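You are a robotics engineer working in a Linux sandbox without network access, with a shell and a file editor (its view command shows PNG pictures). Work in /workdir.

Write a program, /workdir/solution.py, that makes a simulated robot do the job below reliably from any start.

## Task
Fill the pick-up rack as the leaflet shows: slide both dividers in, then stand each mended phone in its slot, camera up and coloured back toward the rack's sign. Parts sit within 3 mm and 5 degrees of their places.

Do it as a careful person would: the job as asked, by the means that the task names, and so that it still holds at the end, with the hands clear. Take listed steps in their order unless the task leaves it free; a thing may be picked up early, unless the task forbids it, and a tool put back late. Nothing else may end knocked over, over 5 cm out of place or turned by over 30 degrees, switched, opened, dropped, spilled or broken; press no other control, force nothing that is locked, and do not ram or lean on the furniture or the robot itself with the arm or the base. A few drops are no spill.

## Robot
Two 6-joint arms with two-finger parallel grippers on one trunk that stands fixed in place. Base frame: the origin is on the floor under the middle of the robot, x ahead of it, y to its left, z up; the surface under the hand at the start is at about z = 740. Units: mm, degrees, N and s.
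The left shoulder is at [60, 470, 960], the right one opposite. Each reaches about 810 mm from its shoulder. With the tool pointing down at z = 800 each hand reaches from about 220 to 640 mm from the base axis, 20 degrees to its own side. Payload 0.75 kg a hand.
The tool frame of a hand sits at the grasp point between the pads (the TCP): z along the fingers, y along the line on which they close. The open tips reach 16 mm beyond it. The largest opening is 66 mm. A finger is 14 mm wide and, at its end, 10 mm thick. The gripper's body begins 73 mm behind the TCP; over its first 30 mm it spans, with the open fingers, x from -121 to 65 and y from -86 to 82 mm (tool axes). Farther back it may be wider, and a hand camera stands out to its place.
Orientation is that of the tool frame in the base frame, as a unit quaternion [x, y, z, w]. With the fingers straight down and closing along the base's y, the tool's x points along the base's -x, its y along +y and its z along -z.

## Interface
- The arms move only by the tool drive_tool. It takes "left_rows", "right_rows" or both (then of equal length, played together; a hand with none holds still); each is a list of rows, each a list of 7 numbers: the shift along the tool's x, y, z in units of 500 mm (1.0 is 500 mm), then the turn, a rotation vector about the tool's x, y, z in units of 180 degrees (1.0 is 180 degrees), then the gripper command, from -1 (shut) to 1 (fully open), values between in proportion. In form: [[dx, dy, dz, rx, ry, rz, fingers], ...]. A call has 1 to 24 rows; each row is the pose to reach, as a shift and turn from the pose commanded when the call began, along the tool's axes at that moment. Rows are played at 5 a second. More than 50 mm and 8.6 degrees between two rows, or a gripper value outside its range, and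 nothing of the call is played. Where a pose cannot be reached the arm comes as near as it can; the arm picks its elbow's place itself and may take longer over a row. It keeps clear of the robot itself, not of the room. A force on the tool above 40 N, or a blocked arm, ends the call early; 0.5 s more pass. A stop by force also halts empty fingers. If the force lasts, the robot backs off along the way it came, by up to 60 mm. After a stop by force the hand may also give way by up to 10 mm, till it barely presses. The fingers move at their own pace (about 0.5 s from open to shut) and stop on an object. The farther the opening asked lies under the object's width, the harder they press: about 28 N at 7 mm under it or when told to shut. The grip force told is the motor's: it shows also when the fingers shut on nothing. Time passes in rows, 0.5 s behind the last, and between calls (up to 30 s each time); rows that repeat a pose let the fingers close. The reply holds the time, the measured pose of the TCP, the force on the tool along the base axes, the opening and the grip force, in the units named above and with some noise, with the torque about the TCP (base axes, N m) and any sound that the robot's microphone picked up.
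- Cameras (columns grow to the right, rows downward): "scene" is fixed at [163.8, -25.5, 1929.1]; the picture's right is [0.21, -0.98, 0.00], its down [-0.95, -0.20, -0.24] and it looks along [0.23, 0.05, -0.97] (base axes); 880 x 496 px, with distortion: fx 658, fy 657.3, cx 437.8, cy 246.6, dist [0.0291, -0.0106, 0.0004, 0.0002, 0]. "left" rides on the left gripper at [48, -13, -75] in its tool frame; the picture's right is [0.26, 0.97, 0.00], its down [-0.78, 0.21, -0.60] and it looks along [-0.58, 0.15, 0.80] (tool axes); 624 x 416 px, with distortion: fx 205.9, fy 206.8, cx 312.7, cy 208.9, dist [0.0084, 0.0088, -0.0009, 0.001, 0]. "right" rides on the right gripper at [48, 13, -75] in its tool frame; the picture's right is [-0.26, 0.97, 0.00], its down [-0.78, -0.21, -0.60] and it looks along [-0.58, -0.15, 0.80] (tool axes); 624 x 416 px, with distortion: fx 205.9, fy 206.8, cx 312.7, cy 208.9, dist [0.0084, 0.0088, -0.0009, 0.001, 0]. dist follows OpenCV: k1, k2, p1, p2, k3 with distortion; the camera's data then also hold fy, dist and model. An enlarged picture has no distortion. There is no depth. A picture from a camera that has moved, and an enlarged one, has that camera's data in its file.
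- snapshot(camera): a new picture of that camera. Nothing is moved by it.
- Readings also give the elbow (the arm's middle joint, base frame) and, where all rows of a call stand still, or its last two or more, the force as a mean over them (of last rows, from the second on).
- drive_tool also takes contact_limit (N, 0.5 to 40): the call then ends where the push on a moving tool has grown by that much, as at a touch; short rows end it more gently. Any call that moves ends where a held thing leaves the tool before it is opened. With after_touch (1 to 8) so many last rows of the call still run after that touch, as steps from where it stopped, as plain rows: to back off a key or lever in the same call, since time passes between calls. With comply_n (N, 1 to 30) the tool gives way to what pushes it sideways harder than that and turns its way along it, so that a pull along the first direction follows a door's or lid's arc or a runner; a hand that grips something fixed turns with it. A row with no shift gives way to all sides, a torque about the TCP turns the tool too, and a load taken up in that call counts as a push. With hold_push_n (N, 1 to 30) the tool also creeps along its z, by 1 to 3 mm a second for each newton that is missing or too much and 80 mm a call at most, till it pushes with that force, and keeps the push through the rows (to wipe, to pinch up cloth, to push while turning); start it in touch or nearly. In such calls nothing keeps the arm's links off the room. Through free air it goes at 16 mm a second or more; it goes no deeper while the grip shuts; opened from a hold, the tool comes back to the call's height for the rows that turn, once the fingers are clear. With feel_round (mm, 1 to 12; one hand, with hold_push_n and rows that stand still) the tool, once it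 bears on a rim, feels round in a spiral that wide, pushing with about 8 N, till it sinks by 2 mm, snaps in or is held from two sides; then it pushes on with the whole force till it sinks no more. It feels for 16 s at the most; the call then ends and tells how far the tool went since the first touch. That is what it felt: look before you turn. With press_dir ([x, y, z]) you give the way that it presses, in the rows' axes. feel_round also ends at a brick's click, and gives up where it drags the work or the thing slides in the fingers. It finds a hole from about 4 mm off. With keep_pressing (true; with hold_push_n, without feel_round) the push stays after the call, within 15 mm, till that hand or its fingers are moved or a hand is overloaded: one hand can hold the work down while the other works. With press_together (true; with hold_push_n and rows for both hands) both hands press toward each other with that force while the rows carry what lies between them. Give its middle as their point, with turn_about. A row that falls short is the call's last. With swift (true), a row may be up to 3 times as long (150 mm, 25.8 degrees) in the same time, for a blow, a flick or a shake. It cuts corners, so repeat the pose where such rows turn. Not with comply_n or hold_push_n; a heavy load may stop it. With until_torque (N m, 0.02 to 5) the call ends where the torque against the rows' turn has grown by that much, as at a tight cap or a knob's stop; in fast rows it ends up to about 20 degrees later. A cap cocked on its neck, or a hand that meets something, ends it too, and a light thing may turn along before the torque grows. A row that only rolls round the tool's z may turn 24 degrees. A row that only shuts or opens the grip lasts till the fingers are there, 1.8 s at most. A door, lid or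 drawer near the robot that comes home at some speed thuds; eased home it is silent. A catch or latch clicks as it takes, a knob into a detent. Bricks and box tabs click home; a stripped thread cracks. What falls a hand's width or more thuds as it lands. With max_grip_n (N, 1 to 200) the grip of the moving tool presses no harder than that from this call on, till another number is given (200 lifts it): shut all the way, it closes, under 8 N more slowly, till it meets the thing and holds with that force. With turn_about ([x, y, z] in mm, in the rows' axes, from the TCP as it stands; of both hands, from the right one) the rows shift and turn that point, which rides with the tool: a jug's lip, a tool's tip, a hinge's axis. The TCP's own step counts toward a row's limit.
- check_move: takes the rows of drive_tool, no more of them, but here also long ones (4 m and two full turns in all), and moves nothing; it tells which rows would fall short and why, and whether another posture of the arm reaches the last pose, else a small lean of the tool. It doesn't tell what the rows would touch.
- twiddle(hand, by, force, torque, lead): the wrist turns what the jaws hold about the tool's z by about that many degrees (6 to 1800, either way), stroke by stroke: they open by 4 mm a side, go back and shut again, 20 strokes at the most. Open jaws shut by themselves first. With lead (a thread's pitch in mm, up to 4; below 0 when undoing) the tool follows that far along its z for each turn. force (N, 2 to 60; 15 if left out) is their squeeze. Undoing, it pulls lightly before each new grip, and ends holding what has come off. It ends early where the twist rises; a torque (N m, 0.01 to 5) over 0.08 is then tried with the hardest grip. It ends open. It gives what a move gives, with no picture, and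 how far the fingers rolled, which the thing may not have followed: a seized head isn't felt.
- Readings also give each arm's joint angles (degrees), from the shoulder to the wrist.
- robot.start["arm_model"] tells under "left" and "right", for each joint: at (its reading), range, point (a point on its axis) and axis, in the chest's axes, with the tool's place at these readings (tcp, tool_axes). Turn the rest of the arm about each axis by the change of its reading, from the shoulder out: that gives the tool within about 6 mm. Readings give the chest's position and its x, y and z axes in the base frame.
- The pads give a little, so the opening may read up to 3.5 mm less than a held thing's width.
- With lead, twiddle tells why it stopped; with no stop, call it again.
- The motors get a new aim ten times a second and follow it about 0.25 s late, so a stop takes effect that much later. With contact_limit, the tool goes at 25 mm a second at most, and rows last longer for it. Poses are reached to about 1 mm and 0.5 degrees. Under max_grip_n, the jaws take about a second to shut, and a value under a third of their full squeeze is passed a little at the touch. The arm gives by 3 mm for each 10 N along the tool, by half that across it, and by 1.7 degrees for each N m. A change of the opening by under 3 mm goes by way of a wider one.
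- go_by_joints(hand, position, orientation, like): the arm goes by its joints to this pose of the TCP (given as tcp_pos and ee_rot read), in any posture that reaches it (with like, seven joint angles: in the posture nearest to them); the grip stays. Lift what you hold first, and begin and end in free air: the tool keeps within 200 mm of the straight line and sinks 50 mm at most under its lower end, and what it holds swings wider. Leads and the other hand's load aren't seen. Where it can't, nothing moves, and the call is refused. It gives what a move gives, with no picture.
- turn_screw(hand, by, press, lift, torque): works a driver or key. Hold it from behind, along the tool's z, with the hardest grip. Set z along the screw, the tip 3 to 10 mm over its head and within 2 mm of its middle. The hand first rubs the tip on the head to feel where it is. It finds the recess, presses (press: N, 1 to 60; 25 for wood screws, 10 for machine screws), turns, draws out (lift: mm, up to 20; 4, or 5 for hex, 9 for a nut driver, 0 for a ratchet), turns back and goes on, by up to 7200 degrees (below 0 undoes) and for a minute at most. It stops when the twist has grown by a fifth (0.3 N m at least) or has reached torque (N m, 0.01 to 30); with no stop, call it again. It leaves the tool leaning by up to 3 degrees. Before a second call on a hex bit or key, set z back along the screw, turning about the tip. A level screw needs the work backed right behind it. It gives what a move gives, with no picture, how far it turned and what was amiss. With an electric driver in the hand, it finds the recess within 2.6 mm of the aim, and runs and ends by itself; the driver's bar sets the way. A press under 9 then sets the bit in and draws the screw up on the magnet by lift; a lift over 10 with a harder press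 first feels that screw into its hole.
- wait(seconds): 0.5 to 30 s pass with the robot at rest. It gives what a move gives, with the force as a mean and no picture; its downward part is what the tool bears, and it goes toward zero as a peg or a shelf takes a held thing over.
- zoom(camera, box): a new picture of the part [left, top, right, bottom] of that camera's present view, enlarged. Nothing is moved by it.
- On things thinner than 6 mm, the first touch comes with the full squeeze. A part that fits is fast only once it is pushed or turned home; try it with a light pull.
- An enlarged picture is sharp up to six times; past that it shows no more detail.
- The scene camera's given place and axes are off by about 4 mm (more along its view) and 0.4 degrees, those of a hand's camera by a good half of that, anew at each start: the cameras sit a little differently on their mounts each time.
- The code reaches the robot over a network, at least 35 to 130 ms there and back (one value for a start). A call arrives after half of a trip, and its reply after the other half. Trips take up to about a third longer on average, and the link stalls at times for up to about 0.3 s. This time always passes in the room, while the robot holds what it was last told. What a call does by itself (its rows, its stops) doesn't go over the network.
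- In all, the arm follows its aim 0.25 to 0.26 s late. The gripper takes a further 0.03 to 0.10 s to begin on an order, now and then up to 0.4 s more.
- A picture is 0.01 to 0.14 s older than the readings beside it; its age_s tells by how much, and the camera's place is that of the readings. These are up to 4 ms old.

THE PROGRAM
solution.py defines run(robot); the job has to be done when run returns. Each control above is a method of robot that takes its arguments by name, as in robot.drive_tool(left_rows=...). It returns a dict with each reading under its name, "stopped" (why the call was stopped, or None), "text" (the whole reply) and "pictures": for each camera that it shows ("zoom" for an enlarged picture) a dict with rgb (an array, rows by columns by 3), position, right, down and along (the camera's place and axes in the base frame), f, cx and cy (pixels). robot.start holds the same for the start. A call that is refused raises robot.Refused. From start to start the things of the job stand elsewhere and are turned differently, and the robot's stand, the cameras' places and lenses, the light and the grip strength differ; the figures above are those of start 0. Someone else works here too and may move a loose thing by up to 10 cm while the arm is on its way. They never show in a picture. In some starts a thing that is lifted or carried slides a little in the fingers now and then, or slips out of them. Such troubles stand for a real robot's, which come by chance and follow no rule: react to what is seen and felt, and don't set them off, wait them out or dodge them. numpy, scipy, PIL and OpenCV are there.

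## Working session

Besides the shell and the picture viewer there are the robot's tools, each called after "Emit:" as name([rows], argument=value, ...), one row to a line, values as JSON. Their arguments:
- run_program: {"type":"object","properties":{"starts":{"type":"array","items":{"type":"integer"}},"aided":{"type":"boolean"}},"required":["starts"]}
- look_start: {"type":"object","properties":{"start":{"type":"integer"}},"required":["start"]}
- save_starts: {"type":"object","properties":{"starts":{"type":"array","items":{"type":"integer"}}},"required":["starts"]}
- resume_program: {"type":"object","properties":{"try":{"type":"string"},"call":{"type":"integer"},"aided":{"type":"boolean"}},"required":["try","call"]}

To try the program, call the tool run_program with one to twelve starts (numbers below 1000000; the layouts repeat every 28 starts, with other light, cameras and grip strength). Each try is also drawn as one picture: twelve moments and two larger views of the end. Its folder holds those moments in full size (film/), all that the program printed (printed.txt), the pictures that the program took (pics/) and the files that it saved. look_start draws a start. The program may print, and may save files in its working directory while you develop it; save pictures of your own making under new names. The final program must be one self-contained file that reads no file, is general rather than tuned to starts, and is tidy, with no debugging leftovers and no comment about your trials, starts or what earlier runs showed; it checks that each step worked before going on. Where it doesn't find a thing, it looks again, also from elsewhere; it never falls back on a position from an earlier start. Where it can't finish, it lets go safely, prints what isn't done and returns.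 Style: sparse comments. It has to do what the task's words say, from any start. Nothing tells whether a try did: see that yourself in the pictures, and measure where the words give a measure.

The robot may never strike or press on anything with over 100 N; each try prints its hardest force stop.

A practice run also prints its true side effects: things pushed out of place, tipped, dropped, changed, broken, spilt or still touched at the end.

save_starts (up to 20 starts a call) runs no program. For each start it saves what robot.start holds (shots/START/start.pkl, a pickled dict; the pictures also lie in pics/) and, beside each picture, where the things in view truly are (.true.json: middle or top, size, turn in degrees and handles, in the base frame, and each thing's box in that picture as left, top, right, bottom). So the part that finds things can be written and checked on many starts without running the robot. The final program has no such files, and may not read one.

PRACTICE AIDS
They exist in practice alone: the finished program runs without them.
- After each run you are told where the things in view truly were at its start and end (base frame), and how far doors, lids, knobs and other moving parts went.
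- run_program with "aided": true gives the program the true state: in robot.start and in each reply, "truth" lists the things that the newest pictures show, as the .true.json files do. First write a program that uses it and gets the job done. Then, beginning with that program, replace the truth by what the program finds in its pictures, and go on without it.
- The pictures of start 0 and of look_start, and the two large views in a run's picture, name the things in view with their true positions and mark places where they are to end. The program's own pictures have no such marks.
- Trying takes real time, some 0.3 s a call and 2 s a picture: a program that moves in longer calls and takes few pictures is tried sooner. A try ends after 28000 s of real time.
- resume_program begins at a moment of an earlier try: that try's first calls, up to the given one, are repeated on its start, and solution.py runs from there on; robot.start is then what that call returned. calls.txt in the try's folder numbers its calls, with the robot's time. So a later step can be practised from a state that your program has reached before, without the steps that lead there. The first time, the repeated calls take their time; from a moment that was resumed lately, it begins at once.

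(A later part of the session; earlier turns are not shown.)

View /workdir/runs/028_start20/film.png

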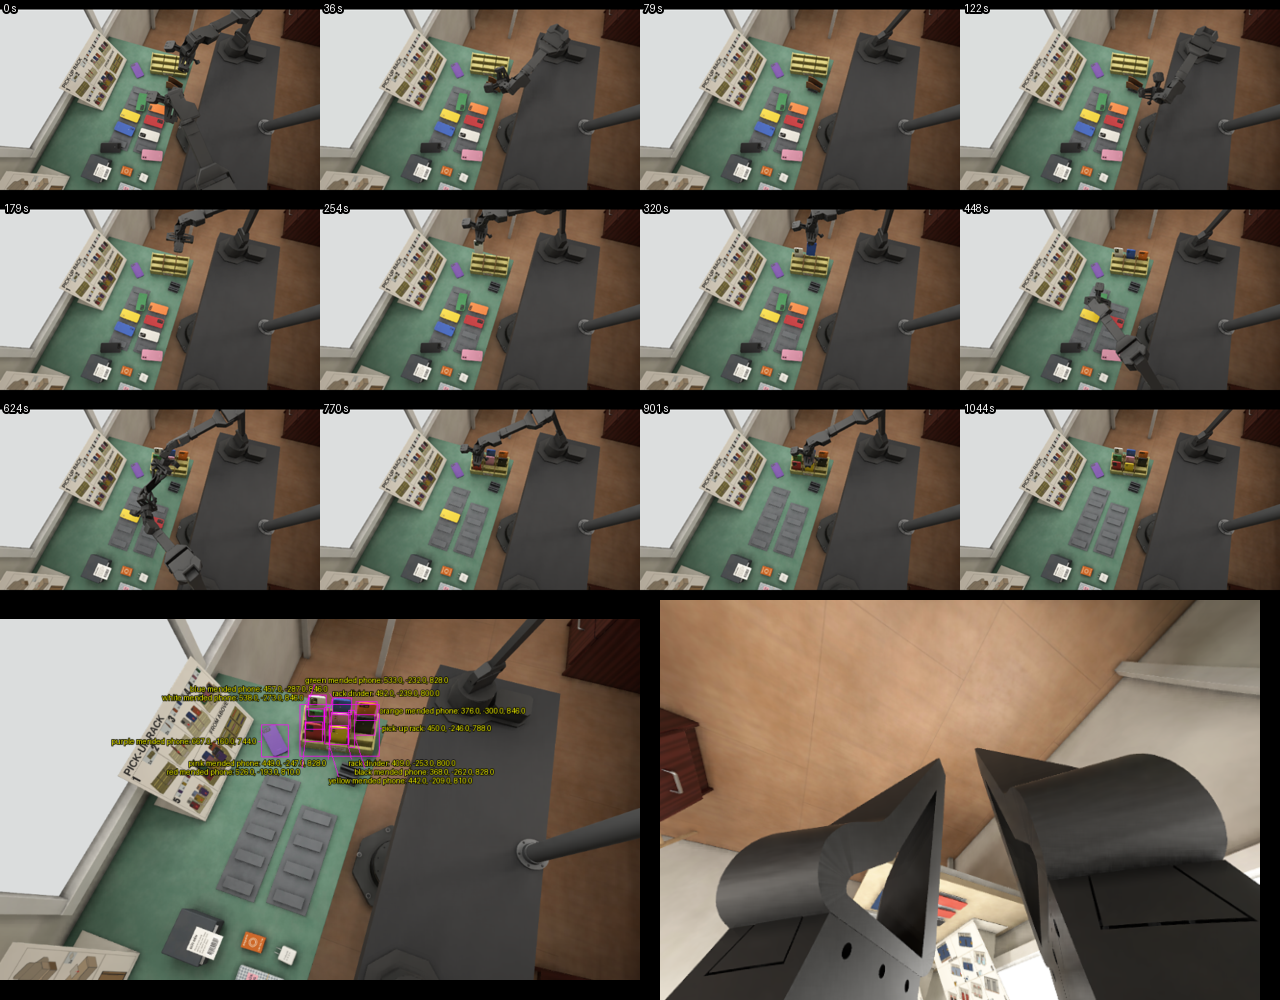

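```bash
cd /workdir/dev; cat p3_arm.py; cat replay.py; cat fake.py; cat t17.py; du -sh ../runs | tail -1; df -h /workdir | tail -1
```

```text
# ---------------------------------------------------------------- arm geometry

SIDES = ("left", "right")
SHOULDER = {"left": np.array([60.0, 470, 960]), "right": np.array([60.0, -470, 960])}
MIRROR = {"left": np.array([-1, 1, 1, -1, 1, -1]), "right": np.ones(6)}
UPPER, FORE, HAND, BEND = 305.94, 300.0, 199.7, 11.31


def turns(axis, angles):
    a = np.radians(angles)
    i, j = (axis + 1) % 3, (axis + 2) % 3
    R = np.zeros(np.shape(a) + (3, 3))
    R[..., axis, axis] = 1
    R[..., i, i] = R[..., j, j] = np.cos(a)
    R[..., j, i], R[..., i, j] = np.sin(a), -np.sin(a)
    return R


def links(side, q):
    """Elbow, wrist and tool pose for rows of six joint angles."""
    base = turns(2, q[..., 0])
    elbow = SHOULDER[side] + UPPER * (base @ turns(1, q[..., 1] + BEND))[..., 2]
    fore = base @ turns(1, q[..., 1] + q[..., 2])
    wrist = elbow + FORE * fore[..., 2]
    T = np.zeros(q.shape[:-1] + (4, 4))
    T[..., :3, :3] = fore @ turns(2, q[..., 3]) @ turns(1, q[..., 4]) @ turns(2, q[..., 5])
    T[..., :3, 3] = wrist + HAND * T[..., :3, 2]
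    T[..., 3, 3] = 1
    return elbow, wrist, T


def forward(side, q):
    return links(side, q)[2]


def inverse(side, T):
    """Joint angles with the wrist bent forward; out of reach, the elbow comes out straight."""
    w = T[..., :3, 3] - HAND * T[..., :3, 2] - SHOULDER[side]
    d = np.linalg.norm(w, axis=-1)
    elbow = np.arccos(np.clip((d * d - UPPER ** 2 - FORE ** 2) / (2 * UPPER * FORE), -1, 1))
    lean = np.arccos(w[..., 2] / d) - np.arctan2(FORE * np.sin(elbow), UPPER + FORE * np.cos(elbow))
    swing = np.arctan2(w[..., 1], w[..., 0])
    fore = turns(2, np.degrees(swing)) @ turns(1, np.degrees(lean + elbow))
    M = fore.swapaxes(-1, -2) @ T[..., :3, :3]
    q = [swing, lean, elbow, np.arctan2(M[..., 1, 2], M[..., 0, 2]), np.arccos(np.clip(M[..., 2, 2], -1, 1)),
         np.arctan2(M[..., 2, 1], -M[..., 2, 0])]
    return np.degrees(np.stack(q, -1)) + [0, -BEND, BEND, 0, 0, 0]


LOWEST, HIGHEST = np.array([-120, -95, 24, -168, 14, -169]), np.array([120, 68, 165, 168, 121, 169])
OPEN, PAD_X, TIP = 66.0, 3.5, 16.2
RAILS = [np.array([(x, y, z) for y, xs in ((0, (-38, 33)), (end, (-22, 22))) for x in xs for z in (-100, -73)])
         for end in (-82, 82)]
BODY = [box(33, 66, -29, 29, -97, -69), box(-41, 33, -24, 24, -130, -83), box(-120, -41, -32, 32, -140, -90),
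        box(-38, 38, -42, 42, -165, -130)]
Hand = namedtuple("Hand", "solid fingers body")


@lru_cache(None)
def hand_model(opening):
    levels = (PAD_X - 6, PAD_X + 6, 3.5, TIP), (-27, 27, 28, -46), (-24, 24, 29, -73)
    tips, roots = ([np.array([(level[i], side * (opening / 2 + k * level[2]), level[3])
                              for i in (0, 1) for k in (0, 1) for level in pair]) for side in (-1, 1)]
                   for pair in (levels[:2], levels[1:]))
    body = [lattice(piece, 30) for piece in roots + BODY] + [lattice(piece, (12, 40, 30)) for piece in RAILS]
    return Hand(Solid(tips + roots + RAILS + BODY), np.vstack([lattice(piece, (20, 30, 9)) for piece in tips]),
                np.vstack(body))


def strain(q):
    """How awkward postures are; infinite beyond the joints' ranges."""
    room = np.minimum(q - LOWEST, HIGHEST - q)
    cost = (np.clip(1 - room / [20, 9, 36, 25, 16, 25], 0, 1) ** 2) @ [3, 5, 50, 3, 4, 3]
    return np.where((room >= 0).all(-1), cost, np.inf)
from dv import *
import json,glob,pickle
_pics={}
def entries(d): return [e for e in pickle.load(open(f'/workdir/runs/{d}/log.pkl','rb')) if 'fit' in e]
def view_of(d,e):
    if d not in _pics:
        calls=[int(l.split()[0]) for l in open(f'/workdir/runs/{d}/calls.txt') if l.split()[-1]=='zoom']
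        files=sorted(glob.glob(f"/workdir/runs/{d}/pics/*_zoom.json"),key=lambda f:int(f.split('/')[-1].split('_')[0]))
        _pics[d]=[(c,f[:-5],json.load(open(f))) for c,f in zip(calls[-len(files):],files)]
    _,f,j=[p for p in _pics[d] if p[0]<=e['call'] and abs(p[2]['f']-e['f'])+abs(p[2]['cx']-e['c'][0])<.3][-1]; j=dict(j)
    j['rgb']=cv2.imread(f+'.png')[:,:,::-1]
    v=View(j,e['gain']); v.T=e['T']; v.q=e['q']; v.camera=e['camera']
    v.blockers=[(RACK if isinstance(s,str) else Solid(s),M) for s,M in e['blockers']]
    return v
def solid_of(e): return {'R':RACK,'P':PHONE,'D':DIVIDER}[e['kind']] if isinstance(e['kind'],str) else Solid(e['kind'])
def refit(v,e): return fit_rack(v,*e['args']) if solid_of(e) is RACK else fit_outline(v,solid_of(e),*e['args'])
if __name__=='__main__':
    import sys
    d=sys.argv[1]; ims=[]
    for e in entries(d):
        if str(e['n']) in sys.argv[2:]:
            v=view_of(d,e); f=refit(v,e); s=solid_of(e)
            print(e['n'],'old %.2f new %.2f'%(e['fit'][1],f.quality),'col %.1f'%unlike(tone(v.colour_of(s,f.M)),tone(e['args'][-1])) if s is not RACK else '',untwist(inv(e['args'][0])@f.M),'sd',np.sqrt(np.diag(inv(f.information+1e-4*np.eye(6)))))
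            im=draw(v,[(s,e['args'][0],(255,0,0)),(s,f.M,(0,0,255))],1); cv2.putText(im,str(e['n']),(5,20),0,.7,(0,0,255),2); ims.append(im)
    mont(ims,'/workdir/pics/m.png',3,600)
"""Kinematic stand-in: perfect arms, perfect looks."""
from dv import *
import S, json, glob, pickle
def truth(s):
    T={}
    for f in sorted(glob.glob(f'/workdir/shots/{s}/pics/*.true.json')):
        for t in json.load(open(f))['things']: T[t['name'],tuple(t.get('centre',()))]=t
    return list(T.values())
class Fake:
    class Refused(Exception): pass
    def __init__(s,n):
        s.start=pickle.load(open(f'/workdir/shots/{n}/start.pkl','rb')); s.state={k:v for k,v in s.start.items() if k!='pictures'}; s.state['stopped']=None; s.rows=0; s.calls=0
        s.T={h:pose(Rotation.from_quat(s.start[h+'_ee_rot']).as_matrix(),s.start[h+'_tcp_pos']) for h in SIDES}
    def drive_tool(s,**k):
        for h in SIDES:
            rows=k.get(h+'_rows')
            if rows:
                R=np.array(rows)[:,:6]*([500]*3+[180]*3); P=[np.eye(4)]+[twist(r) for r in R]
                assert len(rows)<=24
                for a,b in zip(P,P[1:]):
                    d=apart(a,b); assert d[0]<50 and d[1]<8.6,d
                s.T[h]=s.T[h]@P[-1]; s.rows+=len(rows); s.calls+=1
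                s.state[h+'_tcp_pos']=s.T[h][:3,3]; s.state[h+'_ee_rot']=Rotation.from_matrix(s.T[h][:3,:3]).as_quat()
                s.state[h+'_joint angles']=np.insert(inverse(h,s.T[h])*MIRROR[h],2,0)
                s.state[h+'_gripper_width']=max((rows[-1][6]+1)*33,s.held.get(h,0) if rows[-1][6]<-0.9 else 0)
        return s.state
    def go_by_joints(s,hand,position,orientation,like): s.T[hand]=pose(Rotation.from_quat(orientation).as_matrix(),position); return s.state
    held={}
def make(n,rng=None):
    r=Fake(n); j=Job(r); b=j.bench; tr=truth(n)
    for a in j.arms: a.lag[:]=0; j.rig.anchor(a); a.learn_lag=lambda *x:None
    b.rack.expect(truth_rack(tr))
    for t in b.phones:
        try: P,tilt=truth_phone(tr,t.colour)
        except IndexError: continue
        if tilt>1:
            e=[x for x in tr if x['name']==t.colour+' mended phone'][0]; dz=e['foot_top_z'][1]-e['foot_top_z'][0]-8
            P=P@pose(rx(tilt) if abs(dz-125*np.sin(np.radians(tilt)))<abs(dz-59*np.sin(np.radians(tilt))) else ry(tilt))
        t.expect(P)
    D=[pose(rz(t['yaw']),[*t['centre'][:2],744]) for t in tr if t['name']=='rack divider']
    for t,T,x in zip(b.dividers,D,(-GROOVE_X,GROOVE_X)): t.expect(T); t.place=shift(x,0,GROOVE_FLOOR)
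    v=View(r.start['pictures']['scene']); v.image*=TopView(v).white_balance(); top=TopView(v)
    b.survey_table(top); b.survey_printer(top)
    b.overview=lambda *a:None; b.survey_ground=lambda t:None; j.look=lambda *a,**k:(None,SimpleNamespace(M=None)); S.camera_end=lambda *a:2; j.inspect_load=lambda *a,**k:None; j.go_beside=lambda t:None; b.note=lambda *a:None; j.view_divider=lambda t:None; j.review=lambda t:(j.go_in_front(0),setattr(t,"seat",t.place),setattr(t,"checked",True),t.expect(b.rack.pose@t.place))
    co=j.close_on
    def close_on(arm,thing,grasp,look): r.held[arm.side]=grasp.width; co(arm,thing,grasp,look)
    j.close_on=close_on
    return j,r
from fake import *
import sys,builtins
S.print=lambda *a,**k:None
for n in map(int,sys.argv[1:]):
    j,r=make(n); t0=time.time(); out=[]
    for a in j.arms: j.park(a,860)
    ho=j.hand_over; cnt=[0]
    def h(*a): cnt[0]+=1; return ho(*a)
    j.hand_over=h
    goal=j.handier_pose()
    if goal is not None:
        out.append('slide %s'%untwist(pose(rz(heading(goal)-heading(j.rack.pose)),goal[:3,3]-j.rack.pose[:3,3]))[[0,1,5]].round()); j.recover=lambda:[j.park(a) for a in j.arms]; j.draw_rack_near()
    for t in sum(j.steps(),[]):
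        if t.pose is None: out.append('?'); continue
        cnt[0]=0
        try: j.place(t); out.append(str(cnt[0])+'E'*(j.right.grasp.width>20))
        except Trouble as e:
            import traceback; fr=traceback.extract_tb(e.__traceback__)
            out.append('[%s: %s @%s]'%(t.name,e,'>'.join(f.name for f in fr[1:] if f.name not in('h',))))
            for a in j.arms: a.load=None; a.q=a.aim=a.joints(j.berths[a]); r.T[a.side]=j.berths[a]; r.state[a.side+'_joint angles']=np.insert(a.q*MIRROR[a.side],2,0); r.state[a.side+'_tcp_pos']=j.berths[a][:3,3]; r.state[a.side+'_ee_rot']=Rotation.from_matrix(j.berths[a][:3,:3]).as_quat()
            t.expect(j.rack.pose@t.place); t.seat=t.place
    print(n,' '.join(out),'rows',r.rows,'calls',r.calls,'cpu',round(time.time()-t0),flush=True)
5.1G	../runs
/dev/vda        252G  7.1G   75G   9% /
```

Emit:
save_starts(starts=[14,15,16,17,18,19,20,21,22,23,24,25])

```text
shots/14: start.pkl, pics/000_scene.true.json, pics/000_right.true.json, pics/000_left.true.json
shots/15: start.pkl, pics/000_scene.true.json, pics/000_right.true.json, pics/000_left.true.json
shots/16: start.pkl, pics/000_scene.true.json, pics/000_right.true.json, pics/000_left.true.json
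shots/17: start.pkl, pics/000_scene.true.json, pics/000_right.true.json, pics/000_left.true.json
shots/18: start.pkl, pics/000_scene.true.json, pics/000_right.true.json, pics/000_left.true.json
shots/19: start.pkl, pics/000_scene.true.json, pics/000_right.true.json, pics/000_left.true.json
shots/20: start.pkl, pics/000_scene.true.json, pics/000_right.true.json, pics/000_left.true.json
shots/21: start.pkl, pics/000_scene.true.json, pics/000_right.true.json, pics/000_left.true.json
shots/22: start.pkl, pics/000_scene.true.json, pics/000_right.true.json, pics/000_left.true.json
shots/23: start.pkl, pics/000_scene.true.json, pics/000_right.true.json, pics/000_left.true.json
shots/24: start.pkl, pics/000_scene.true.json, pics/000_right.true.json, pics/000_left.true.json
shots/25: start.pkl, pics/000_scene.true.json, pics/000_right.true.json, pics/000_left.true.json
```

View /workdir/runs/028_start24/film.png

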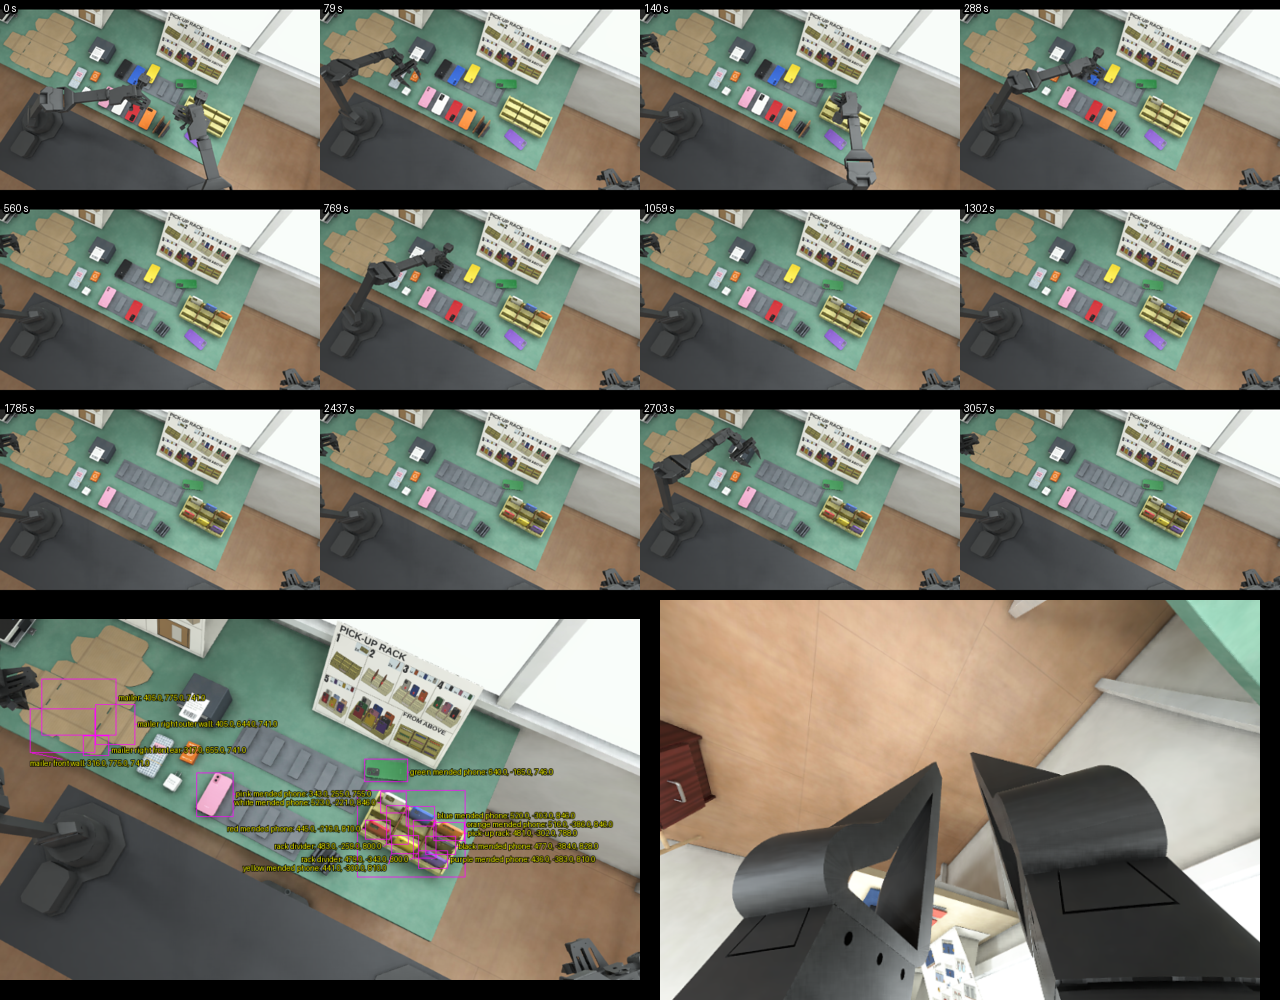

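```bash
cd /workdir/dev; grep -n -E '^ >|^[A-Z]|MOVED|HOLD|STOPPED' ../runs/028_start24/dbg.txt | cut -c1-170 | head -75; (OMP_NUM_THREADS=1 python3 t17.py 14 15 16 17 18 19 > a.txt 2>&1 &) ; OMP_NUM_THREADS=1 python3 t17.py 20 21 22 23 24 25; cat a.txt
```

```text
36: > calibrate 28 t 10.3 right rack 
50: > calibrate 44 t 64.3 left pink phone 
103: > draw_rack_near 84 t 93.1
104: > pick 84 t 93.1 left divider
116:  HOLD right flat final tip [-0.  20.5 82.9] dir [  0.  -0. -10.] q [  54.   32.   86.   -2.   63. -114.]
120: > insert 97 t 133.1 left divider
133: > seat 108 t 145.8 left divider
137: > review 111 t 150.0 left divider
151: > pick 117 t 158.3 right divider
163:  HOLD right flat final tip [ 0.  21.2 82.8] dir [ -0.   0. -10.] q [  52.   26.   97.   -2.   59. -116.]
167: > insert 129 t 171.8 right divider
180: > seat 140 t 184.3 right divider
184: > review 143 t 188.5 right divider
194: > draw_rack_near 147 t 194.3
195: > pick 147 t 194.3 white phone
205:  HOLD left wide  tip [ 0.   1.1 -8.8] dir [ 0.   1.7 -9.8] q [-50.  29. 111.  10.  32. -64.]
209: > hand_over 159 t 215.0 left
223:  HOLD right flat final tip [ 3.8 37.8  0. ] dir [-1.7 -9.9 -0. ] q [ 34.  50.  65.  77.  72. -39.]
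228: > insert 172 t 233.0 white phone
238: > seat 180 t 247.1 white phone
248: > review 187 t 253.8 white phone
277: > pick 196 t 273.7 blue phone
287:  HOLD left wide  tip [ 0.  -1.  -8.7] dir [ 0.  -1.7 -9.9] q [-33.  52.  66.   3.  53. -36.]
291: > hand_over 209 t 295.4 left
303:  HOLD right flat final tip [ 0.  38.6 -0. ] dir [  0. -10.   0.] q [ 69.  34.  87. -77.  33.  -8.]
308: > insert 223 t 315.4 blue phone
318: > seat 232 t 335.4 blue phone
334: > review 244 t 345.1 blue phone
354: > straighten 248 t 353.8 blue phone
362:  HOLD right flat final tip [-0.2 37.2 -0. ] dir [  0. -10.   0.] q [ 21.  30.  77.  -1.  72. -66.]
364: > seat 256 t 366.4 blue phone
401:Trying again: the blue phone does not go home.
402: > recover 292 t 397.7
418: > insert 308 t 403.9 blue phone
427: > seat 315 t 421.1 blue phone
438: > review 323 t 428.4 blue phone
458: > straighten 327 t 436.3 blue phone
466:  HOLD right flat final tip [ 0.4 37.6 -0. ] dir [  0. -10.   0.] q [ 20.  30.  77.  -1.  72. -67.]
468: > seat 335 t 448.8 blue phone
476: > review 342 t 456.2 blue phone
496: > pick 346 t 464.4 orange phone
505:  HOLD left wide  tip [ 0.   0.4 -8.8] dir [ 0.   1.7 -9.9] q [-63.  52.  65.   7.  58. -70.]
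509: > hand_over 357 t 479.1 left
521:  HOLD right flat final tip [ 0.6 38.8  0. ] dir [ -0. -10.  -0.] q [ 25.  21. 121.  98.  61. 101.]
526: > insert 370 t 498.4 orange phone
536: > seat 379 t 514.8 orange phone
547: > review 387 t 522.1 orange phone
579: > draw_rack_near 393 t 536.3
580: > pick 393 t 536.3 green phone
581: > drag 394 t 536.3 green phone
582:Trying again: the green phone is out of reach.
583: > recover 394 t 536.3
597: > pick 408 t 541.0 green phone
598: > drag 409 t 541.0 green phone
599:Trying again: the green phone is out of reach.
600: > recover 409 t 541.0
613: > pick 422 t 541.0 green phone
614: > drag 423 t 541.0 green phone
615:Trying again: the green phone is out of reach.
616: > recover 423 t 541.0
629: > pick 436 t 541.0 green phone
630: > drag 437 t 541.0 green phone
631:Trying again: the green phone is out of reach.
632: > recover 437 t 541.0
645: > pick 450 t 541.0 green phone
646: > drag 451 t 541.0 green phone
647:Trying again: the green phone is out of reach.
648: > recover 451 t 541.0
661: > pick 464 t 541.0 green phone
662: > drag 465 t 541.0 green phone
663:Leaving it for now: the green phone is out of reach.
664: > search 465 t 541.0 pink phone
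674:Trying again: the pink phone is not to be seen.
675: > recover 479 t 597.6
689: > search 493 t 600.9 pink phone
20 0 0 1 1 1 1 1 1 1 1 [purple phone: the purple phone is out of reach @place>pick] rows 1658 calls 269 cpu 26
21 0 0 1 1 1 1 1 1 2 1 2 rows 2196 calls 334 cpu 27
22 0 0 1 1 1 1 1 2 1 1 1 rows 2040 calls 322 cpu 29
23 slide [-36.   0. -18.] 0 0 2 1 1 1 1 1 [purple phone: no way to take the purple phone to its place @place>pick>choose_grasp] 1E 1 rows 2061 calls 307 cpu 29
24 0 0 1 1 1 [green phone: the green phone is out of reach @place>pick] 1 1 1 3 2 rows 1907 calls 306 cpu 27
25 0 0 1 1 1 1 1 2 2 1 1 rows 2244 calls 334 cpu 27
14 0 0 1 1 1 1 1 1 1 1 2 rows 1968 calls 312 cpu 21
15 slide [-12.   0. -12.] 0 0 1 1 2 1 1 1 1 1 2 rows 2091 calls 334 cpu 23
Traceback (most recent call last):
  File "/workdir/dev/t17.py", line 16, in <module>
    try: j.place(t); out.append(str(cnt[0])+'E'*(j.right.grasp.width>20))
         ~~~~~~~^^^
  File "/workdir/dev/S.py", line 2208, in place
    self.search(thing)
    ~~~~~~~~~~~^^^^^^^
  File "/workdir/dev/S.py", line 2228, in search
    if found("scene"):
       ~~~~~^^^^^^^^^
  File "/workdir/dev/S.py", line 2224, in found
    return any(self.bench.find(thing, top, face_down=side) for side in range(sides))
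  File "/workdir/dev/S.py", line 2224, in <genexpr>
    return any(self.bench.find(thing, top, face_down=side) for side in range(sides))
               ~~~~~~~~~~~~~~~^^^^^^^^^^^^^^^^^^^^^^^^^^^^
  File "/workdir/dev/S.py", line 1471, in find
    for T, view in self.likely_poses(thing, top, face_down, hints):
                   ~~~~~~~~~~~~~~~~~^^^^^^^^^^^^^^^^^^^^^^^^^^^^^^
  File "/workdir/dev/S.py", line 1445, in likely_poses
    likeness = top.likeness(*colours) * self.free(top, thing, *riders)
               ^^^^^^^^^^^^
AttributeError: 'NoneType' object has no attribute 'likeness'
```

```bash
cd /workdir/dev; f=../runs/028_start24/dbg.txt; grep -n 'pink' $f | cut -c1-200 | head -24; sed -n 1,35p $f | cut -c1-160; grep -n 'green' $f | cut -c1-200 | head -12;  sed -n 354,401p $f | cut -c1-200
```

```text
17:  f015 c17 scene pink phone q 0.90 n 197 col 1.2 plain 1.00 end -3.56 d [ 2.  -1.8 -2.2  0.6 -0.3 -0.1] 
50: > calibrate 44 t 64.3 left pink phone 
51:  f045 c45 scene pink phone q 0.90 n 198 col 1.2 plain 1.00 end 3.60 d [ 0.6 -4.  -5.7  0.   0.  -0.1] 
53:  f047 c48 left pink phone q 0.94 n 122 col 0.6 plain 0.99 end 3.27 d [12.9 -5.2  0.4 -0.3 -2.6  4.3] 
55:  f049 c51 left pink phone q 0.91 n 193 col 1.2 plain 1.00 end 2.69 d [-0.8  1.7  1.5  0.3  0.5  0. ] 
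57:  f051 c54 left pink phone q 0.92 n 191 col 1.4 plain 1.00 end 2.67 d [ 0.3  1.3  0.2  0.1  0.1 -0.1] 
59:  f052 c56 left pink phone q 0.30 n 197 col 2.1 plain 1.00 end 3.61 d [ 1.4  0.8  0.4  0.5 -1.6  0. ] 
60:  f053 c56 left pink phone q 0.30 n 197 col 2.1 plain 1.00 end 3.61 d [ 1.4  0.8  0.2  0.2 -0.9 -0. ] 
61:  f054 c56 left pink phone q 0.31 n 195 col 2.0 plain 1.00 end 3.60 d [2.2 0.6 2.1 0.2 2.2 0.1] 
63:  f055 c58 left pink phone q 0.90 n 197 col 1.2 plain 0.99 end 3.59 d [ 0.7  1.4  1.   0.3 -0.8  0.4] 
65:  f056 c60 left pink phone q 0.92 n 153 col 1.3 plain 1.00 end 3.52 d [-0.9 -0.5  0.2  0.5  0.3 -0.2] 
67:  f057 c62 scene pink phone q 0.90 n 198 col 1.2 plain 1.00 end 3.59 d [-0.6  0.2 -3.2 -0.8  0.5 -0.2] 
84:  f074 c73 scene pink phone q 0.90 n 198 col 1.2 plain 1.00 end 3.59 d [-0.8  0.2 -3.7 -0.8  0.6 -0.2] 
407:  f195 c298 scene pink phone q 0.09 n 199 col 3.3 plain 1.00 end 3.68 d [-2.   0.5 -3.   1.2 -5.7 -0.5] 
408:  f196 c299 scene pink phone q 0.09 n 198 col 3.3 plain 1.00 end -3.68 d [ 3.6 -2.  -2.9 -0.3  5.2 -0.5] 
409:  f197 c300 scene pink phone q 0.03 n 199 col 3.8 plain 0.08 end 1.04 d [14.2 -1.6  6.8 -2.7 -4.1  2.4] 
410:  f198 c301 scene pink phone q 0.03 n 214 col 3.6 plain 0.11 end 0.05 d [ 4.4  0.3  2.1  1.6 -4.7  2.9] 
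414:  f202 c305 scene pink phone q 0.09 n 199 col 3.3 plain 1.00 end 3.68 d [-2.   0.6 -3.   1.2 -5.7 -0.5] 
415:  f203 c306 scene pink phone q 0.09 n 198 col 3.3 plain 1.00 end -3.68 d [ 3.6 -2.  -2.9 -0.3  5.2 -0.5] 
416:  f204 c307 scene pink phone q 0.03 n 196 col 3.8 plain 0.08 end 0.20 d [14.3  0.   6.5 -3.2 -4.1  2.3] 
417:  f205 c308 scene pink phone q 0.03 n 213 col 3.6 plain 0.11 end 0.04 d [ 4.3  0.5  2.4  1.2 -4.4  2.7] 
587:  f278 c399 scene pink phone q 0.09 n 198 col 3.3 plain 1.00 end -3.68 d [ 3.6 -2.  -2.9 -0.3  5.3 -0.5] 
588:  f279 c400 scene pink phone q 0.03 n 198 col 3.8 plain 0.09 end 1.93 d [ 1.2 -3.6  2.2 -3.  -4.3  1.8] 
589:  f280 c401 scene pink phone q 0.04 n 214 col 3.6 plain 0.12 end 0.03 d [  4.5  -0.3   1.4   2.3 -12.    2.9] 
    go c1-2 right at [ 289.8 -699.8 1030. ] q [-45.  -6. 103.  -0.  83.   0.] off [-0.  -0.2 -0.1  0.4 -0.1 -0.2] w 66.1
    go c3-4 left at [ 289.8  699.8 1030. ] q [ 45.  -6. 103.   0.  84.   0.] off [ 0.1  1.  -2.8 -0.3 -0.3  0.2] w 66.0
  f001 c8 scene rack q 0.28 n 1475 d [ 2.4 13.5 -8.1 -0.1 -1.2  0.5] 
  f002 c8 scene rack q 0.71 n 1745 d [-1.  -3.3  5.3  0.2  0.2  0.2] 
  f003 c9 scene rack q 0.71 n 1646 d [ 0.   0.2  5.   0.1  0.1 -0. ] 
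  f004 c10 scene white phone q 0.90 n 197 col 0.5 plain 0.85 end -4.98 d [ 1.4  0.5 -1.8  0.5 -0.3 -0.1] 
  f005 c11 scene blue phone q 0.89 n 211 col 0.5 plain 1.00 end 2.91 d [-0.5  0.3 -1.7 -0.   0.9 -1.5] 
  f006 c12 scene orange phone q 0.63 n 148 col 1.9 plain 1.00 end -3.82 d [ 1.1 -0.5 -1.9 -0.4  1.7 -1.3] 
  f007 c12 scene orange phone q 0.63 n 152 col 1.9 plain 1.00 end -3.83 d [  0.8 -13.2  -0.2  -0.4   0.1  -1.3] 
  f008 c12 scene orange phone q 0.63 n 147 col 1.9 plain 1.00 end -3.82 d [ 1.3 12.3 -3.5 -0.5  1.8 -1.3] 
  f009 c13 scene orange phone q 0.36 n 182 col 0.8 plain 0.12 end 1.38 d [-4.  -5.5  0.9 21.  23.6 -1.4] 
  f010 c13 scene orange phone q 0.37 n 188 col 1.3 plain 0.13 end -0.08 d [ 1.   0.8  0.8 15.4 24.3 -5.7] 
  f011 c13 scene orange phone q 0.02 n 210 col 4.8 plain 0.26 end 3.66 d [ -1.6  -7.2   5.3   4.2 -15.6 -11.4] 
  f012 c14 scene orange phone q 0.06 n 147 col 3.7 plain 0.05 end -1.36 d [ 1.   2.2  0.9  0.2 -2.  -1.2] 
  f013 c15 scene orange phone q 0.15 n 209 col 2.7 plain 0.04 end 1.16 d [-0.8 -0.5 -2.8 12.6 -8.9  0.5] 
  f014 c16 scene green phone q 0.88 n 195 col 0.5 plain 0.98 end 2.13 d [ 0.1 -0.9 -5.7  1.9  9.8 -1. ] 
  f015 c17 scene pink phone q 0.90 n 197 col 1.2 plain 1.00 end -3.56 d [ 2.  -1.8 -2.2  0.6 -0.3 -0.1] 
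  f016 c18 scene black phone q 0.81 n 199 col 0.2 plain 0.99 end 2.21 d [ 0.8  0.5  3.7 -4.9  1.7 -3.3] 
  f017 c19 scene red phone q 0.86 n 195 col 0.2 plain 1.00 end 3.98 d [ 1.2 -0.4 -3.4  2.3  1.1 -0.8] 
  f018 c20 scene yellow phone q 0.85 n 202 col 1.7 plain 1.00 end 3.04 d [ 0.2 -5.1 -0.4  9.1  0.4  1.1] 
  f019 c21 scene purple phone q 0.87 n 199 col 1.4 plain 1.00 end 1.83 d [-0.4 -0.8 -3.4 -0.9  0.4  0.7] 
  f020 c22 scene left divider q 0.72 n 110 col 0.5 d [ 4.1  2.3  0.7 -0.3 -1.8  1.5] 
  f021 c22 scene left divider q 0.90 n 121 col 0.6 d [ 0.9 -4.2  0.6  0.1 -1.4 -4.1] 
  f022 c23 scene right divider q 0.28 n 125 col 1.8 d [-0.2  3.1  0.6 -0.  -1.2  5.4] 
  f023 c23 scene right divider q 0.26 n 113 col 1.3 d [ 3.3  2.8  0.1 -0.2 -2.2 11.3] 
  f024 c24 scene right divider q 0.88 n 119 col 0.6 d [ 0.8  0.   0.   0.1 -0.1 -0.1] 
  f025 c24 scene right divider q 0.73 n 108 col 0.5 d [ 2.6  3.4 -0.1 -0.4 -2.2  4.6] 
  f026 c25 scene orange phone q 0.63 n 148 col 1.9 plain 1.00 end -3.83 d [ 1.  -0.5 -1.8 -0.3  1.9 -1.3] 
  f027 c25 scene orange phone q 0.62 n 152 col 1.9 plain 1.00 end -3.84 d [  0.8 -13.2   0.2  -0.3  -0.1  -1.3] 
  f028 c25 scene orange phone q 0.63 n 147 col 1.9 plain 1.00 end -3.82 d [ 1.3 12.3 -3.5 -0.5  1.7 -1.3] 
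  f029 c26 scene orange phone q 0.36 n 182 col 0.8 plain 0.12 end 1.36 d [-4.  -5.3  0.9 21.  23.5 -1.4] 
  f030 c26 scene orange phone q 0.37 n 192 col 1.3 plain 0.12 end -0.47 d [ 2.5  4.7 -0.4 14.5 24.4 -6.4] 
  f031 c26 scene orange phone q 0.02 n 211 col 4.7 plain 0.26 end 3.66 d [ -1.6  -7.3   5.2   4.2 -15.6 -11.5] 
  f032 c27 scene orange phone q 0.06 n 147 col 3.7 plain 0.05 end -1.39 d [ 1.   2.2  0.9  0.1 -2.  -1.1] 
  f033 c28 scene orange phone q 0.06 n 201 col 1.8 plain 0.82 end 2.23 d [ 0.6 -1.2  0.8 -1.4 -4.8 -4.9] 
16:  f014 c16 scene green phone q 0.88 n 195 col 0.5 plain 0.98 end 2.13 d [ 0.1 -0.9 -5.7  1.9  9.8 -1. ] 
83:  f073 c72 scene green phone q 0.88 n 195 col 0.5 plain 0.98 end 2.13 d [-2.4  0.4 -7.7  0.1  0.1 -0. ] 
406:  f194 c297 scene green phone q 0.88 n 195 col 0.4 plain 0.97 end 2.10 d [ 1.4 -0.1 -2.5 -0.2  1.1 -0. ] 
580: > pick 393 t 536.3 green phone
581: > drag 394 t 536.3 green phone
582:Trying again: the green phone is out of reach.
586:  f277 c398 scene green phone q 0.89 n 194 col 0.4 plain 0.97 end 2.12 d [ 1.1 -0.4 -1.9  0.1  0.1  0. ] 
597: > pick 408 t 541.0 green phone
598: > drag 409 t 541.0 green phone
599:Trying again: the green phone is out of reach.
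602:  f290 c412 scene green phone q 0.89 n 194 col 0.4 plain 0.97 end 2.11 d [ 1.2 -0.4 -2.1  0.1 -0.   0.1] 
613: > pick 422 t 541.0 green phone
 > straighten 248 t 353.8 blue phone
    go c248-249 right at [ 520.6 -294.2  954. ] q [ 21.  28.  69.  -1.  82. -66.] off [-0.6 -1.5 -1.4  0.2 -0.1 -0. ] w 26.0
    line c250 right off [ 0.1  0.1 -1.6  0.1 -0.1 -0.3] F [-0.7 -1.3  4.7] w 26.0
  f192 c251 right blue phone q 0.78 n 109 col 0.5 d [ 0.4 -2.  -1.1  0.5 -0.3  0. ] 
    line c252 right off [ 0.6 -1.2 -0.7  0.1  0.5  0.3] F [ 3.5 -0.3  6.4] w 26.0
    line c253 right off [-0.2  0.5 -0.9  0.1  0.  -0.1] F [1.8 1.1 5.8] w 26.0
    line c254 right off [-0.2  0.5  0.8 -0.   0.1 -0.1] F [2.4 0.5 5.1] w 26.0
    grip c255 right 0 w 8.0 24.3
  HOLD right flat final tip [-0.2 37.2 -0. ] dir [  0. -10.   0.] q [ 21.  30.  77.  -1.  72. -66.]
    line c256 right off [ 0.4  1.7  3.1 -0.5  0.1  0. ] F [ 2.7  1.2 -9.2] w 8.0 foot [-3.6 -2.2  1.9]
 > seat 256 t 366.4 blue phone
    line c257 right off [ 1.3  0.5  2.7 -0.2  0.2  0. ] F [21.7  9.4 -2.4] w 8.0 foot [ 1.7 -0.9  2.3]
    line c258 right off [ 1.7  0.5  1.  -0.1  0.2 -0. ] F [11.5  5.5 -4.2] w 8.0 foot [ 2.1 -0.6  4. ]
    line c259 right off [ 1.3  1.4  3.  -0.   0.  -0.2] F [ 1.9  2.  -9.8] w 9.0 foot [ 1.4 -1.4 13. ]
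    line c260 right off [ 0.8 -2.1 -8.7  1.1 -0.5  0.1] F [11.   3.8 20.6] w 7.7 foot [-0.1  4.3 13.7]
    line c261 right off [ 0.8 -2.1 -8.7  1.1 -0.5  0.1] F [-0.6 -1.6 15.2] w 7.7 foot [-0.1  4.3 13.7]
    line c262 right off [ 0.6  0.6  2.1 -0.3 -0.   0.1] F [-12.6  -4.9  -2. ] w 7.6 foot [ 0.6 -1.  13.9]
    line c263 right off [ 0.9 -2.  -8.5  0.8 -0.3  0.1] F [11.9  3.4 20.5] w 7.7 foot [ 0.2  3.6 13.5]
    line c264 right off [ 0.3 -2.  -8.4  1.  -0.3  0.1] F [10.9  3.6 20.6] w 7.7 foot [-0.4  4.  13.3]
    line c265 right off [  0.5  -3.2 -15.8   1.9  -0.5   0.1] F [11.   1.9 23.9] w 8.3 foot [-0.5  7.1 13.3]
    line c266 right off [ 0.  -1.4 -8.7  1.1 -0.3  0.1] F [-15.2  -6.5   5.2] w 8.2 foot [-0.5  3.5 13.7]
    line c267 right off [ 0.8 -0.9 -7.8  0.7 -0.2 -0.1] F [-13.1  -6.    8. ] w 8.1 foot [ 0.3  2.4 12.8]
    line c268 right off [ 0.5  1.5  2.  -0.   0.   0.2] F [-16.6  -7.   -2.5] w 8.1 foot [ 0.5 -1.5 14. ]
    line c269 right off [-0.4 -1.6 -7.8  0.6 -0.2 -0.2] F [10.5  2.7 18.4] w 8.2 foot [-0.8  2.9 12.8]
    line c270 right off [-0.6 -1.9 -7.8  0.7 -0.2 -0.2] F [ 5.5 -0.1 17.4] w 8.2 foot [-1.   3.4 12.8]
    line c271 right off [-0.4  0.4  2.6 -0.1 -0.1  0.1] F [-16.9  -6.   -1. ] w 8.1 foot [-0.5 -0.4 13.4]
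    line c272 right off [-0.  -1.9 -7.6  0.8 -0.3  0.1] F [ 7.8  2.3 17.2] w 8.2 foot [-0.7  3.5 12.6]
    line c273 right off [-0.  -1.9 -7.6  0.8 -0.3  0.1] F [ 1.3 -0.1 14.4] w 8.2 foot [-0.7  3.5 12.6]
    line c274 right off [ -0.2  -4.  -15.3   1.8  -0.6   0.1] F [10.9  2.7 24.6] w 8.1 foot [-1.3  7.6 12.8]
    line c275 right off [-0.8 -1.5 -7.1  0.8 -0.3  0.1] F [-16.3  -6.9   6.2] w 7.9 foot [-1.5  3.1 12.1]
    line c276 right off [-1.  -1.2 -7.6  0.7 -0.4 -0.3] F [-7.4 -3.1  9.2] w 7.9 foot [-1.8  2.5 12.6]
    line c277 right off [-0.5  0.1  3.8 -0.2 -0.   0.2] F [-15.2  -6.9  -0.1] w 7.8 foot [-0.6 -0.3 12.2]
    line c278 right off [-0.2 -1.8 -6.8  0.8 -0.1  0.1] F [12.2  3.7 19.4] w 7.9 foot [-0.4  3.4 11.8]
    line c279 right off [-0.5 -1.6 -7.1  0.8 -0.3 -0.2] F [11.3  3.9 17.9] w 7.9 foot [-1.   3.3 12.1]
    line c280 right off [-0.8  0.2  3.8 -0.2 -0.1  0.1] F [-16.4  -6.9  -0.3] w 7.8 foot [-1.1 -0.5 12.2]
    line c281 right off [-0.7 -1.3 -6.7  0.2 -0.1  0. ] F [12.5  4.1 17.8] w 7.9 foot [-0.9  1.8 11.7]
    line c282 right off [-0.7 -1.4 -6.6  0.4 -0.2  0. ] F [12.4  3.6 18.6] w 7.9 foot [-1.1  2.3 11.6]
    line c283 right off [ -1.1  -3.2 -14.4   1.6  -0.6   0. ] F [ 9.7  4.  23.6] w 8.0 foot [-2.3  6.3 11.9]
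    line c284 right off [-0.8 -0.3 -6.5  0.7 -0.2  0.1] F [-17.5  -6.6   5.5] w 7.9 foot [-1.3  1.8 11.5]
    line c285 right off [-0.9 -0.5 -7.   0.7 -0.2 -0.1] F [-17.   -4.4   5.1] w 7.8 foot [-1.4  2.  12. ]
    line c286 right off [ 0.8  1.6  3.4 -0.1  0.1 -0.2] F [-16.7  -5.7  -4.1] w 7.8 foot [ 1.1 -1.6 12.6]
    line c287 right off [ 0.8 -0.9 -6.6  0.6 -0.1 -0.1] F [11.5  3.5 18.9] w 7.9 foot [ 0.5  2.  11.6]
    line c288 right off [ 0.7 -1.2 -6.6  0.6 -0.2 -0.1] F [10.5  4.4 17.5] w 7.9 foot [ 0.3  2.5 11.6]
    line c289 right off [ 1.1  0.4  3.9 -0.3 -0.1  0.1] F [-16.   -5.4   0.2] w 7.8 foot [ 0.9 -0.9 12.1]
    line c290 right off [ 1.1 -1.  -6.6  0.6 -0.1  0.2] F [11.5  3.5 18.9] w 7.9 foot [ 1.   2.2 11.6]
    line c291 right off [ 1.  -1.3 -6.6  0.7 -0.1 -0. ] F [ 3.8  0.5 15.6] w 7.9 foot [ 0.8  2.7 11.6]
    line c292 right off [  1.1  -2.4 -13.2   1.4  -0.5  -0.4] F [ 6.6  1.8 21.6] w 7.9 foot [ 0.1  5.2 10.7]
Trying again: the blue phone does not go home.
```

```bash
cd /workdir/dev; f=../runs/028_start23/dbg.txt; grep -n -E '^ >|^[A-Z]|MOVED|HOLD|STOPPED|divider' $f | cut -c1-170 | head -70
```

```text
17:  f015 c19 scene left divider q 0.75 n 103 col 0.5 d [-7.   2.2  0.3 -0.5  5.1 -0.7] 
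18:  f016 c19 scene left divider q 0.91 n 111 col 0.5 d [ 2.3 -1.8 -0.7  0.3 -2.1  6.1] 
19:  f017 c20 scene right divider q 0.91 n 111 col 0.4 d [-0.3  0.4  0.   0.2 -0.   0. ] 
20:  f018 c20 scene right divider q 0.80 n 64 col 0.4 d [-8.2 -0.4  0.2  0.   5.2 -3.5] 
21: > calibrate 20 t 10.3 right rack 
35: > calibrate 37 t 53.4 left white phone 
61:  f052 c66 scene left divider q 0.91 n 113 col 0.5 d [-0.1  0.4  0.4  0.2 -0.1  0.3] 
62:  f053 c66 scene left divider q 0.76 n 104 col 0.4 d [-4.8  0.1  0.7 -0.4  3.3 -6.3] 
63:  f054 c67 scene right divider q 0.90 n 110 col 0.4 d [-0.3  0.1  0.3  0.2  0.   0.3] 
64:  f055 c67 scene right divider q 0.79 n 63 col 0.4 d [-8.2 -0.3  0.1 -0.   5.2 -3.1] 
65: > draw_rack_near 67 t 81.0
73:  HOLD right flat  tip [-0.3  0.  -9.3] dir [  0.   0. -10.] q [20. 50. 53.  1. 78. 90.]
77: > recover 77 t 106.7
91:  f071 c90 scene left divider q 0.91 n 112 col 0.5 d [-0.   0.3  0.3  0.2  0.   0. ] 
92:  f072 c90 scene left divider q 0.76 n 105 col 0.5 d [-5.   0.3  0.3 -0.4  3.3 -6.6] 
93:  f073 c91 scene right divider q 0.91 n 110 col 0.4 d [-0.   0.3  0.4  0.2 -0.  -0. ] 
94:  f074 c91 scene right divider q 0.79 n 103 col 0.4 d [-3.7  0.1  0.4 -0.2  2.4 -5. ] 
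95: > pick 91 t 110.5 right divider
97:  f076 c93 right right divider q 0.88 n 149 col 0.5 d [ 1.7  2.7 -0.9  0.1  0.3  0.2] 
98:  f077 c93 right right divider q 0.40 n 122 col 0.8 d [-1.9 -2.8 -2.1 -0.1  0.2  0.3] 
99:Trying again: no way to take the right divider to its place.
100: > recover 93 t 122.6
114:  f090 c106 scene left divider q 0.91 n 112 col 0.5 d [-0.   0.3  0.1  0.2  0.  -0. ] 
115:  f091 c106 scene left divider q 0.76 n 104 col 0.4 d [-5.   0.3  0.2 -0.4  3.2 -6.6] 
116:  f092 c107 scene right divider q 0.91 n 110 col 0.4 d [-1.7 -2.3  0.3  0.2 -0.3 -0.2] 
117:  f093 c107 scene right divider q 0.82 n 101 col 0.4 d [-2.1  2.7  0.2 -0.2  2.7 -5.1] 
118: > pick 107 t 128.2 right divider
120:  f095 c109 right right divider q 0.87 n 149 col 0.5 d [1.5 3.1 0.1 0.1 0.4 0.4] 
121:  f096 c109 right right divider q 0.43 n 123 col 0.5 d [-1.2 -2.8  0.3 -0.1 -0.5  0.5] 
122:Trying again: no way to take the right divider to its place.
123: > recover 109 t 140.4
135:  f107 c122 scene left divider q 0.91 n 112 col 0.5 d [ 0.   0.3  0.1  0.2 -0.   0. ] 
136:  f108 c122 scene left divider q 0.76 n 104 col 0.5 d [-5.1  0.3  0.2 -0.4  3.3 -6.6] 
137:  f109 c123 scene right divider q 0.91 n 111 col 0.4 d [-1.6 -2.7  0.2  0.2 -0.4 -0.4] 
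138:  f110 c123 scene right divider q 0.73 n 105 col 0.4 d [-2.5 -2.1 -0.1  0.1  2.8 -5.2] 
139: > pick 123 t 146.1 right divider
141:  f112 c125 right right divider q 0.87 n 150 col 0.6 d [ 1.8  3.1 -0.6  0.1  0.3  0.3] 
142:  f113 c125 right right divider q 0.43 n 120 col 0.6 d [-1.5 -2.6  0.3 -0.  -0.4  0.3] 
143:Trying again: no way to take the right divider to its place.
144: > recover 125 t 157.9
156:  f124 c138 scene left divider q 0.91 n 112 col 0.5 d [-0.   0.3  0.1  0.2  0.   0. ] 
157:  f125 c138 scene left divider q 0.76 n 104 col 0.4 d [-5.1  0.3 -0.  -0.4  3.2 -6.6] 
158:  f126 c139 scene right divider q 0.91 n 111 col 0.4 d [-1.7 -2.7  0.3  0.2 -0.3 -0.3] 
159:  f127 c139 scene right divider q 0.82 n 101 col 0.4 d [-2.1  3.   0.8 -0.2  2.8 -5.2] 
160: > pick 139 t 163.6 right divider
162:  f129 c141 right right divider q 0.86 n 151 col 0.7 d [1.6 3.2 0.1 0.1 0.4 0.4] 
163:  f130 c141 right right divider q 0.41 n 131 col 0.5 d [-1.3 -2.8  0.6 -0.  -0.6  0.5] 
164:Trying again: no way to take the right divider to its place.
165: > recover 141 t 175.3
177:  f141 c154 scene left divider q 0.91 n 112 col 0.5 d [ 0.   0.3  0.   0.2 -0.   0. ] 
178:  f142 c154 scene left divider q 0.76 n 104 col 0.5 d [-5.   0.2  0.3 -0.4  3.3 -6.6] 
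179:  f143 c155 scene right divider q 0.91 n 110 col 0.4 d [-1.7 -2.9  0.1  0.2 -0.4 -0.4] 
180:  f144 c155 scene right divider q 0.81 n 101 col 0.4 d [-2.2  3.2  0.6 -0.2  2.9 -5.3] 
181: > pick 155 t 181.1 right divider
183:  f146 c157 right right divider q 0.89 n 161 col 0.5 d [ 1.5  2.  -0.2  0.2  0.2  0.4] 
184:  f147 c157 right right divider q 0.39 n 141 col 0.5 d [-0.8 -1.2  1.4 -0.1 -0.4  0.3] 
185:Trying again: no way to take the right divider to its place.
186: > recover 157 t 192.4
200:  f160 c170 scene left divider q 0.91 n 112 col 0.5 d [ 0.   0.3  0.1  0.2 -0.  -0. ] 
201:  f161 c170 scene left divider q 0.77 n 104 col 0.5 d [-5.1  0.3  0.1 -0.4  3.3 -6.6] 
202:  f162 c171 scene right divider q 0.91 n 110 col 0.4 d [-1.4 -1.4  0.2  0.2 -0.2 -0.4] 
203:  f163 c171 scene right divider q 0.80 n 103 col 0.4 d [-2.3  1.7  0.6 -0.2  2.7 -5.3] 
204: > pick 171 t 198.0 right divider
206:  f165 c173 right right divider q 0.87 n 155 col 0.7 d [1.9 3.1 0.  0.1 0.4 0.4] 
207:  f166 c173 right right divider q 0.42 n 130 col 0.4 d [-1.7 -3.  -0.1 -0.  -0.5  0.6] 
208:Leaving it for now: no way to take the right divider to its place.
210: > pick 174 t 215.8 left divider
212:  f167 c176 right left divider q 0.89 n 149 col 0.2 d [-0.7  0.9 -1.1  0.1  0.9 -0.7] 
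213:  f168 c176 right left divider q 0.28 n 153 col 0.2 d [ 0.3 -1.  -1.8  0.1 -3.1  0. ] 
215:  f169 c179 right left divider q 0.79 n 95 col 0.4 d [ 1.5  0.4  0.3  0.1 -0.5  0.7] 
```

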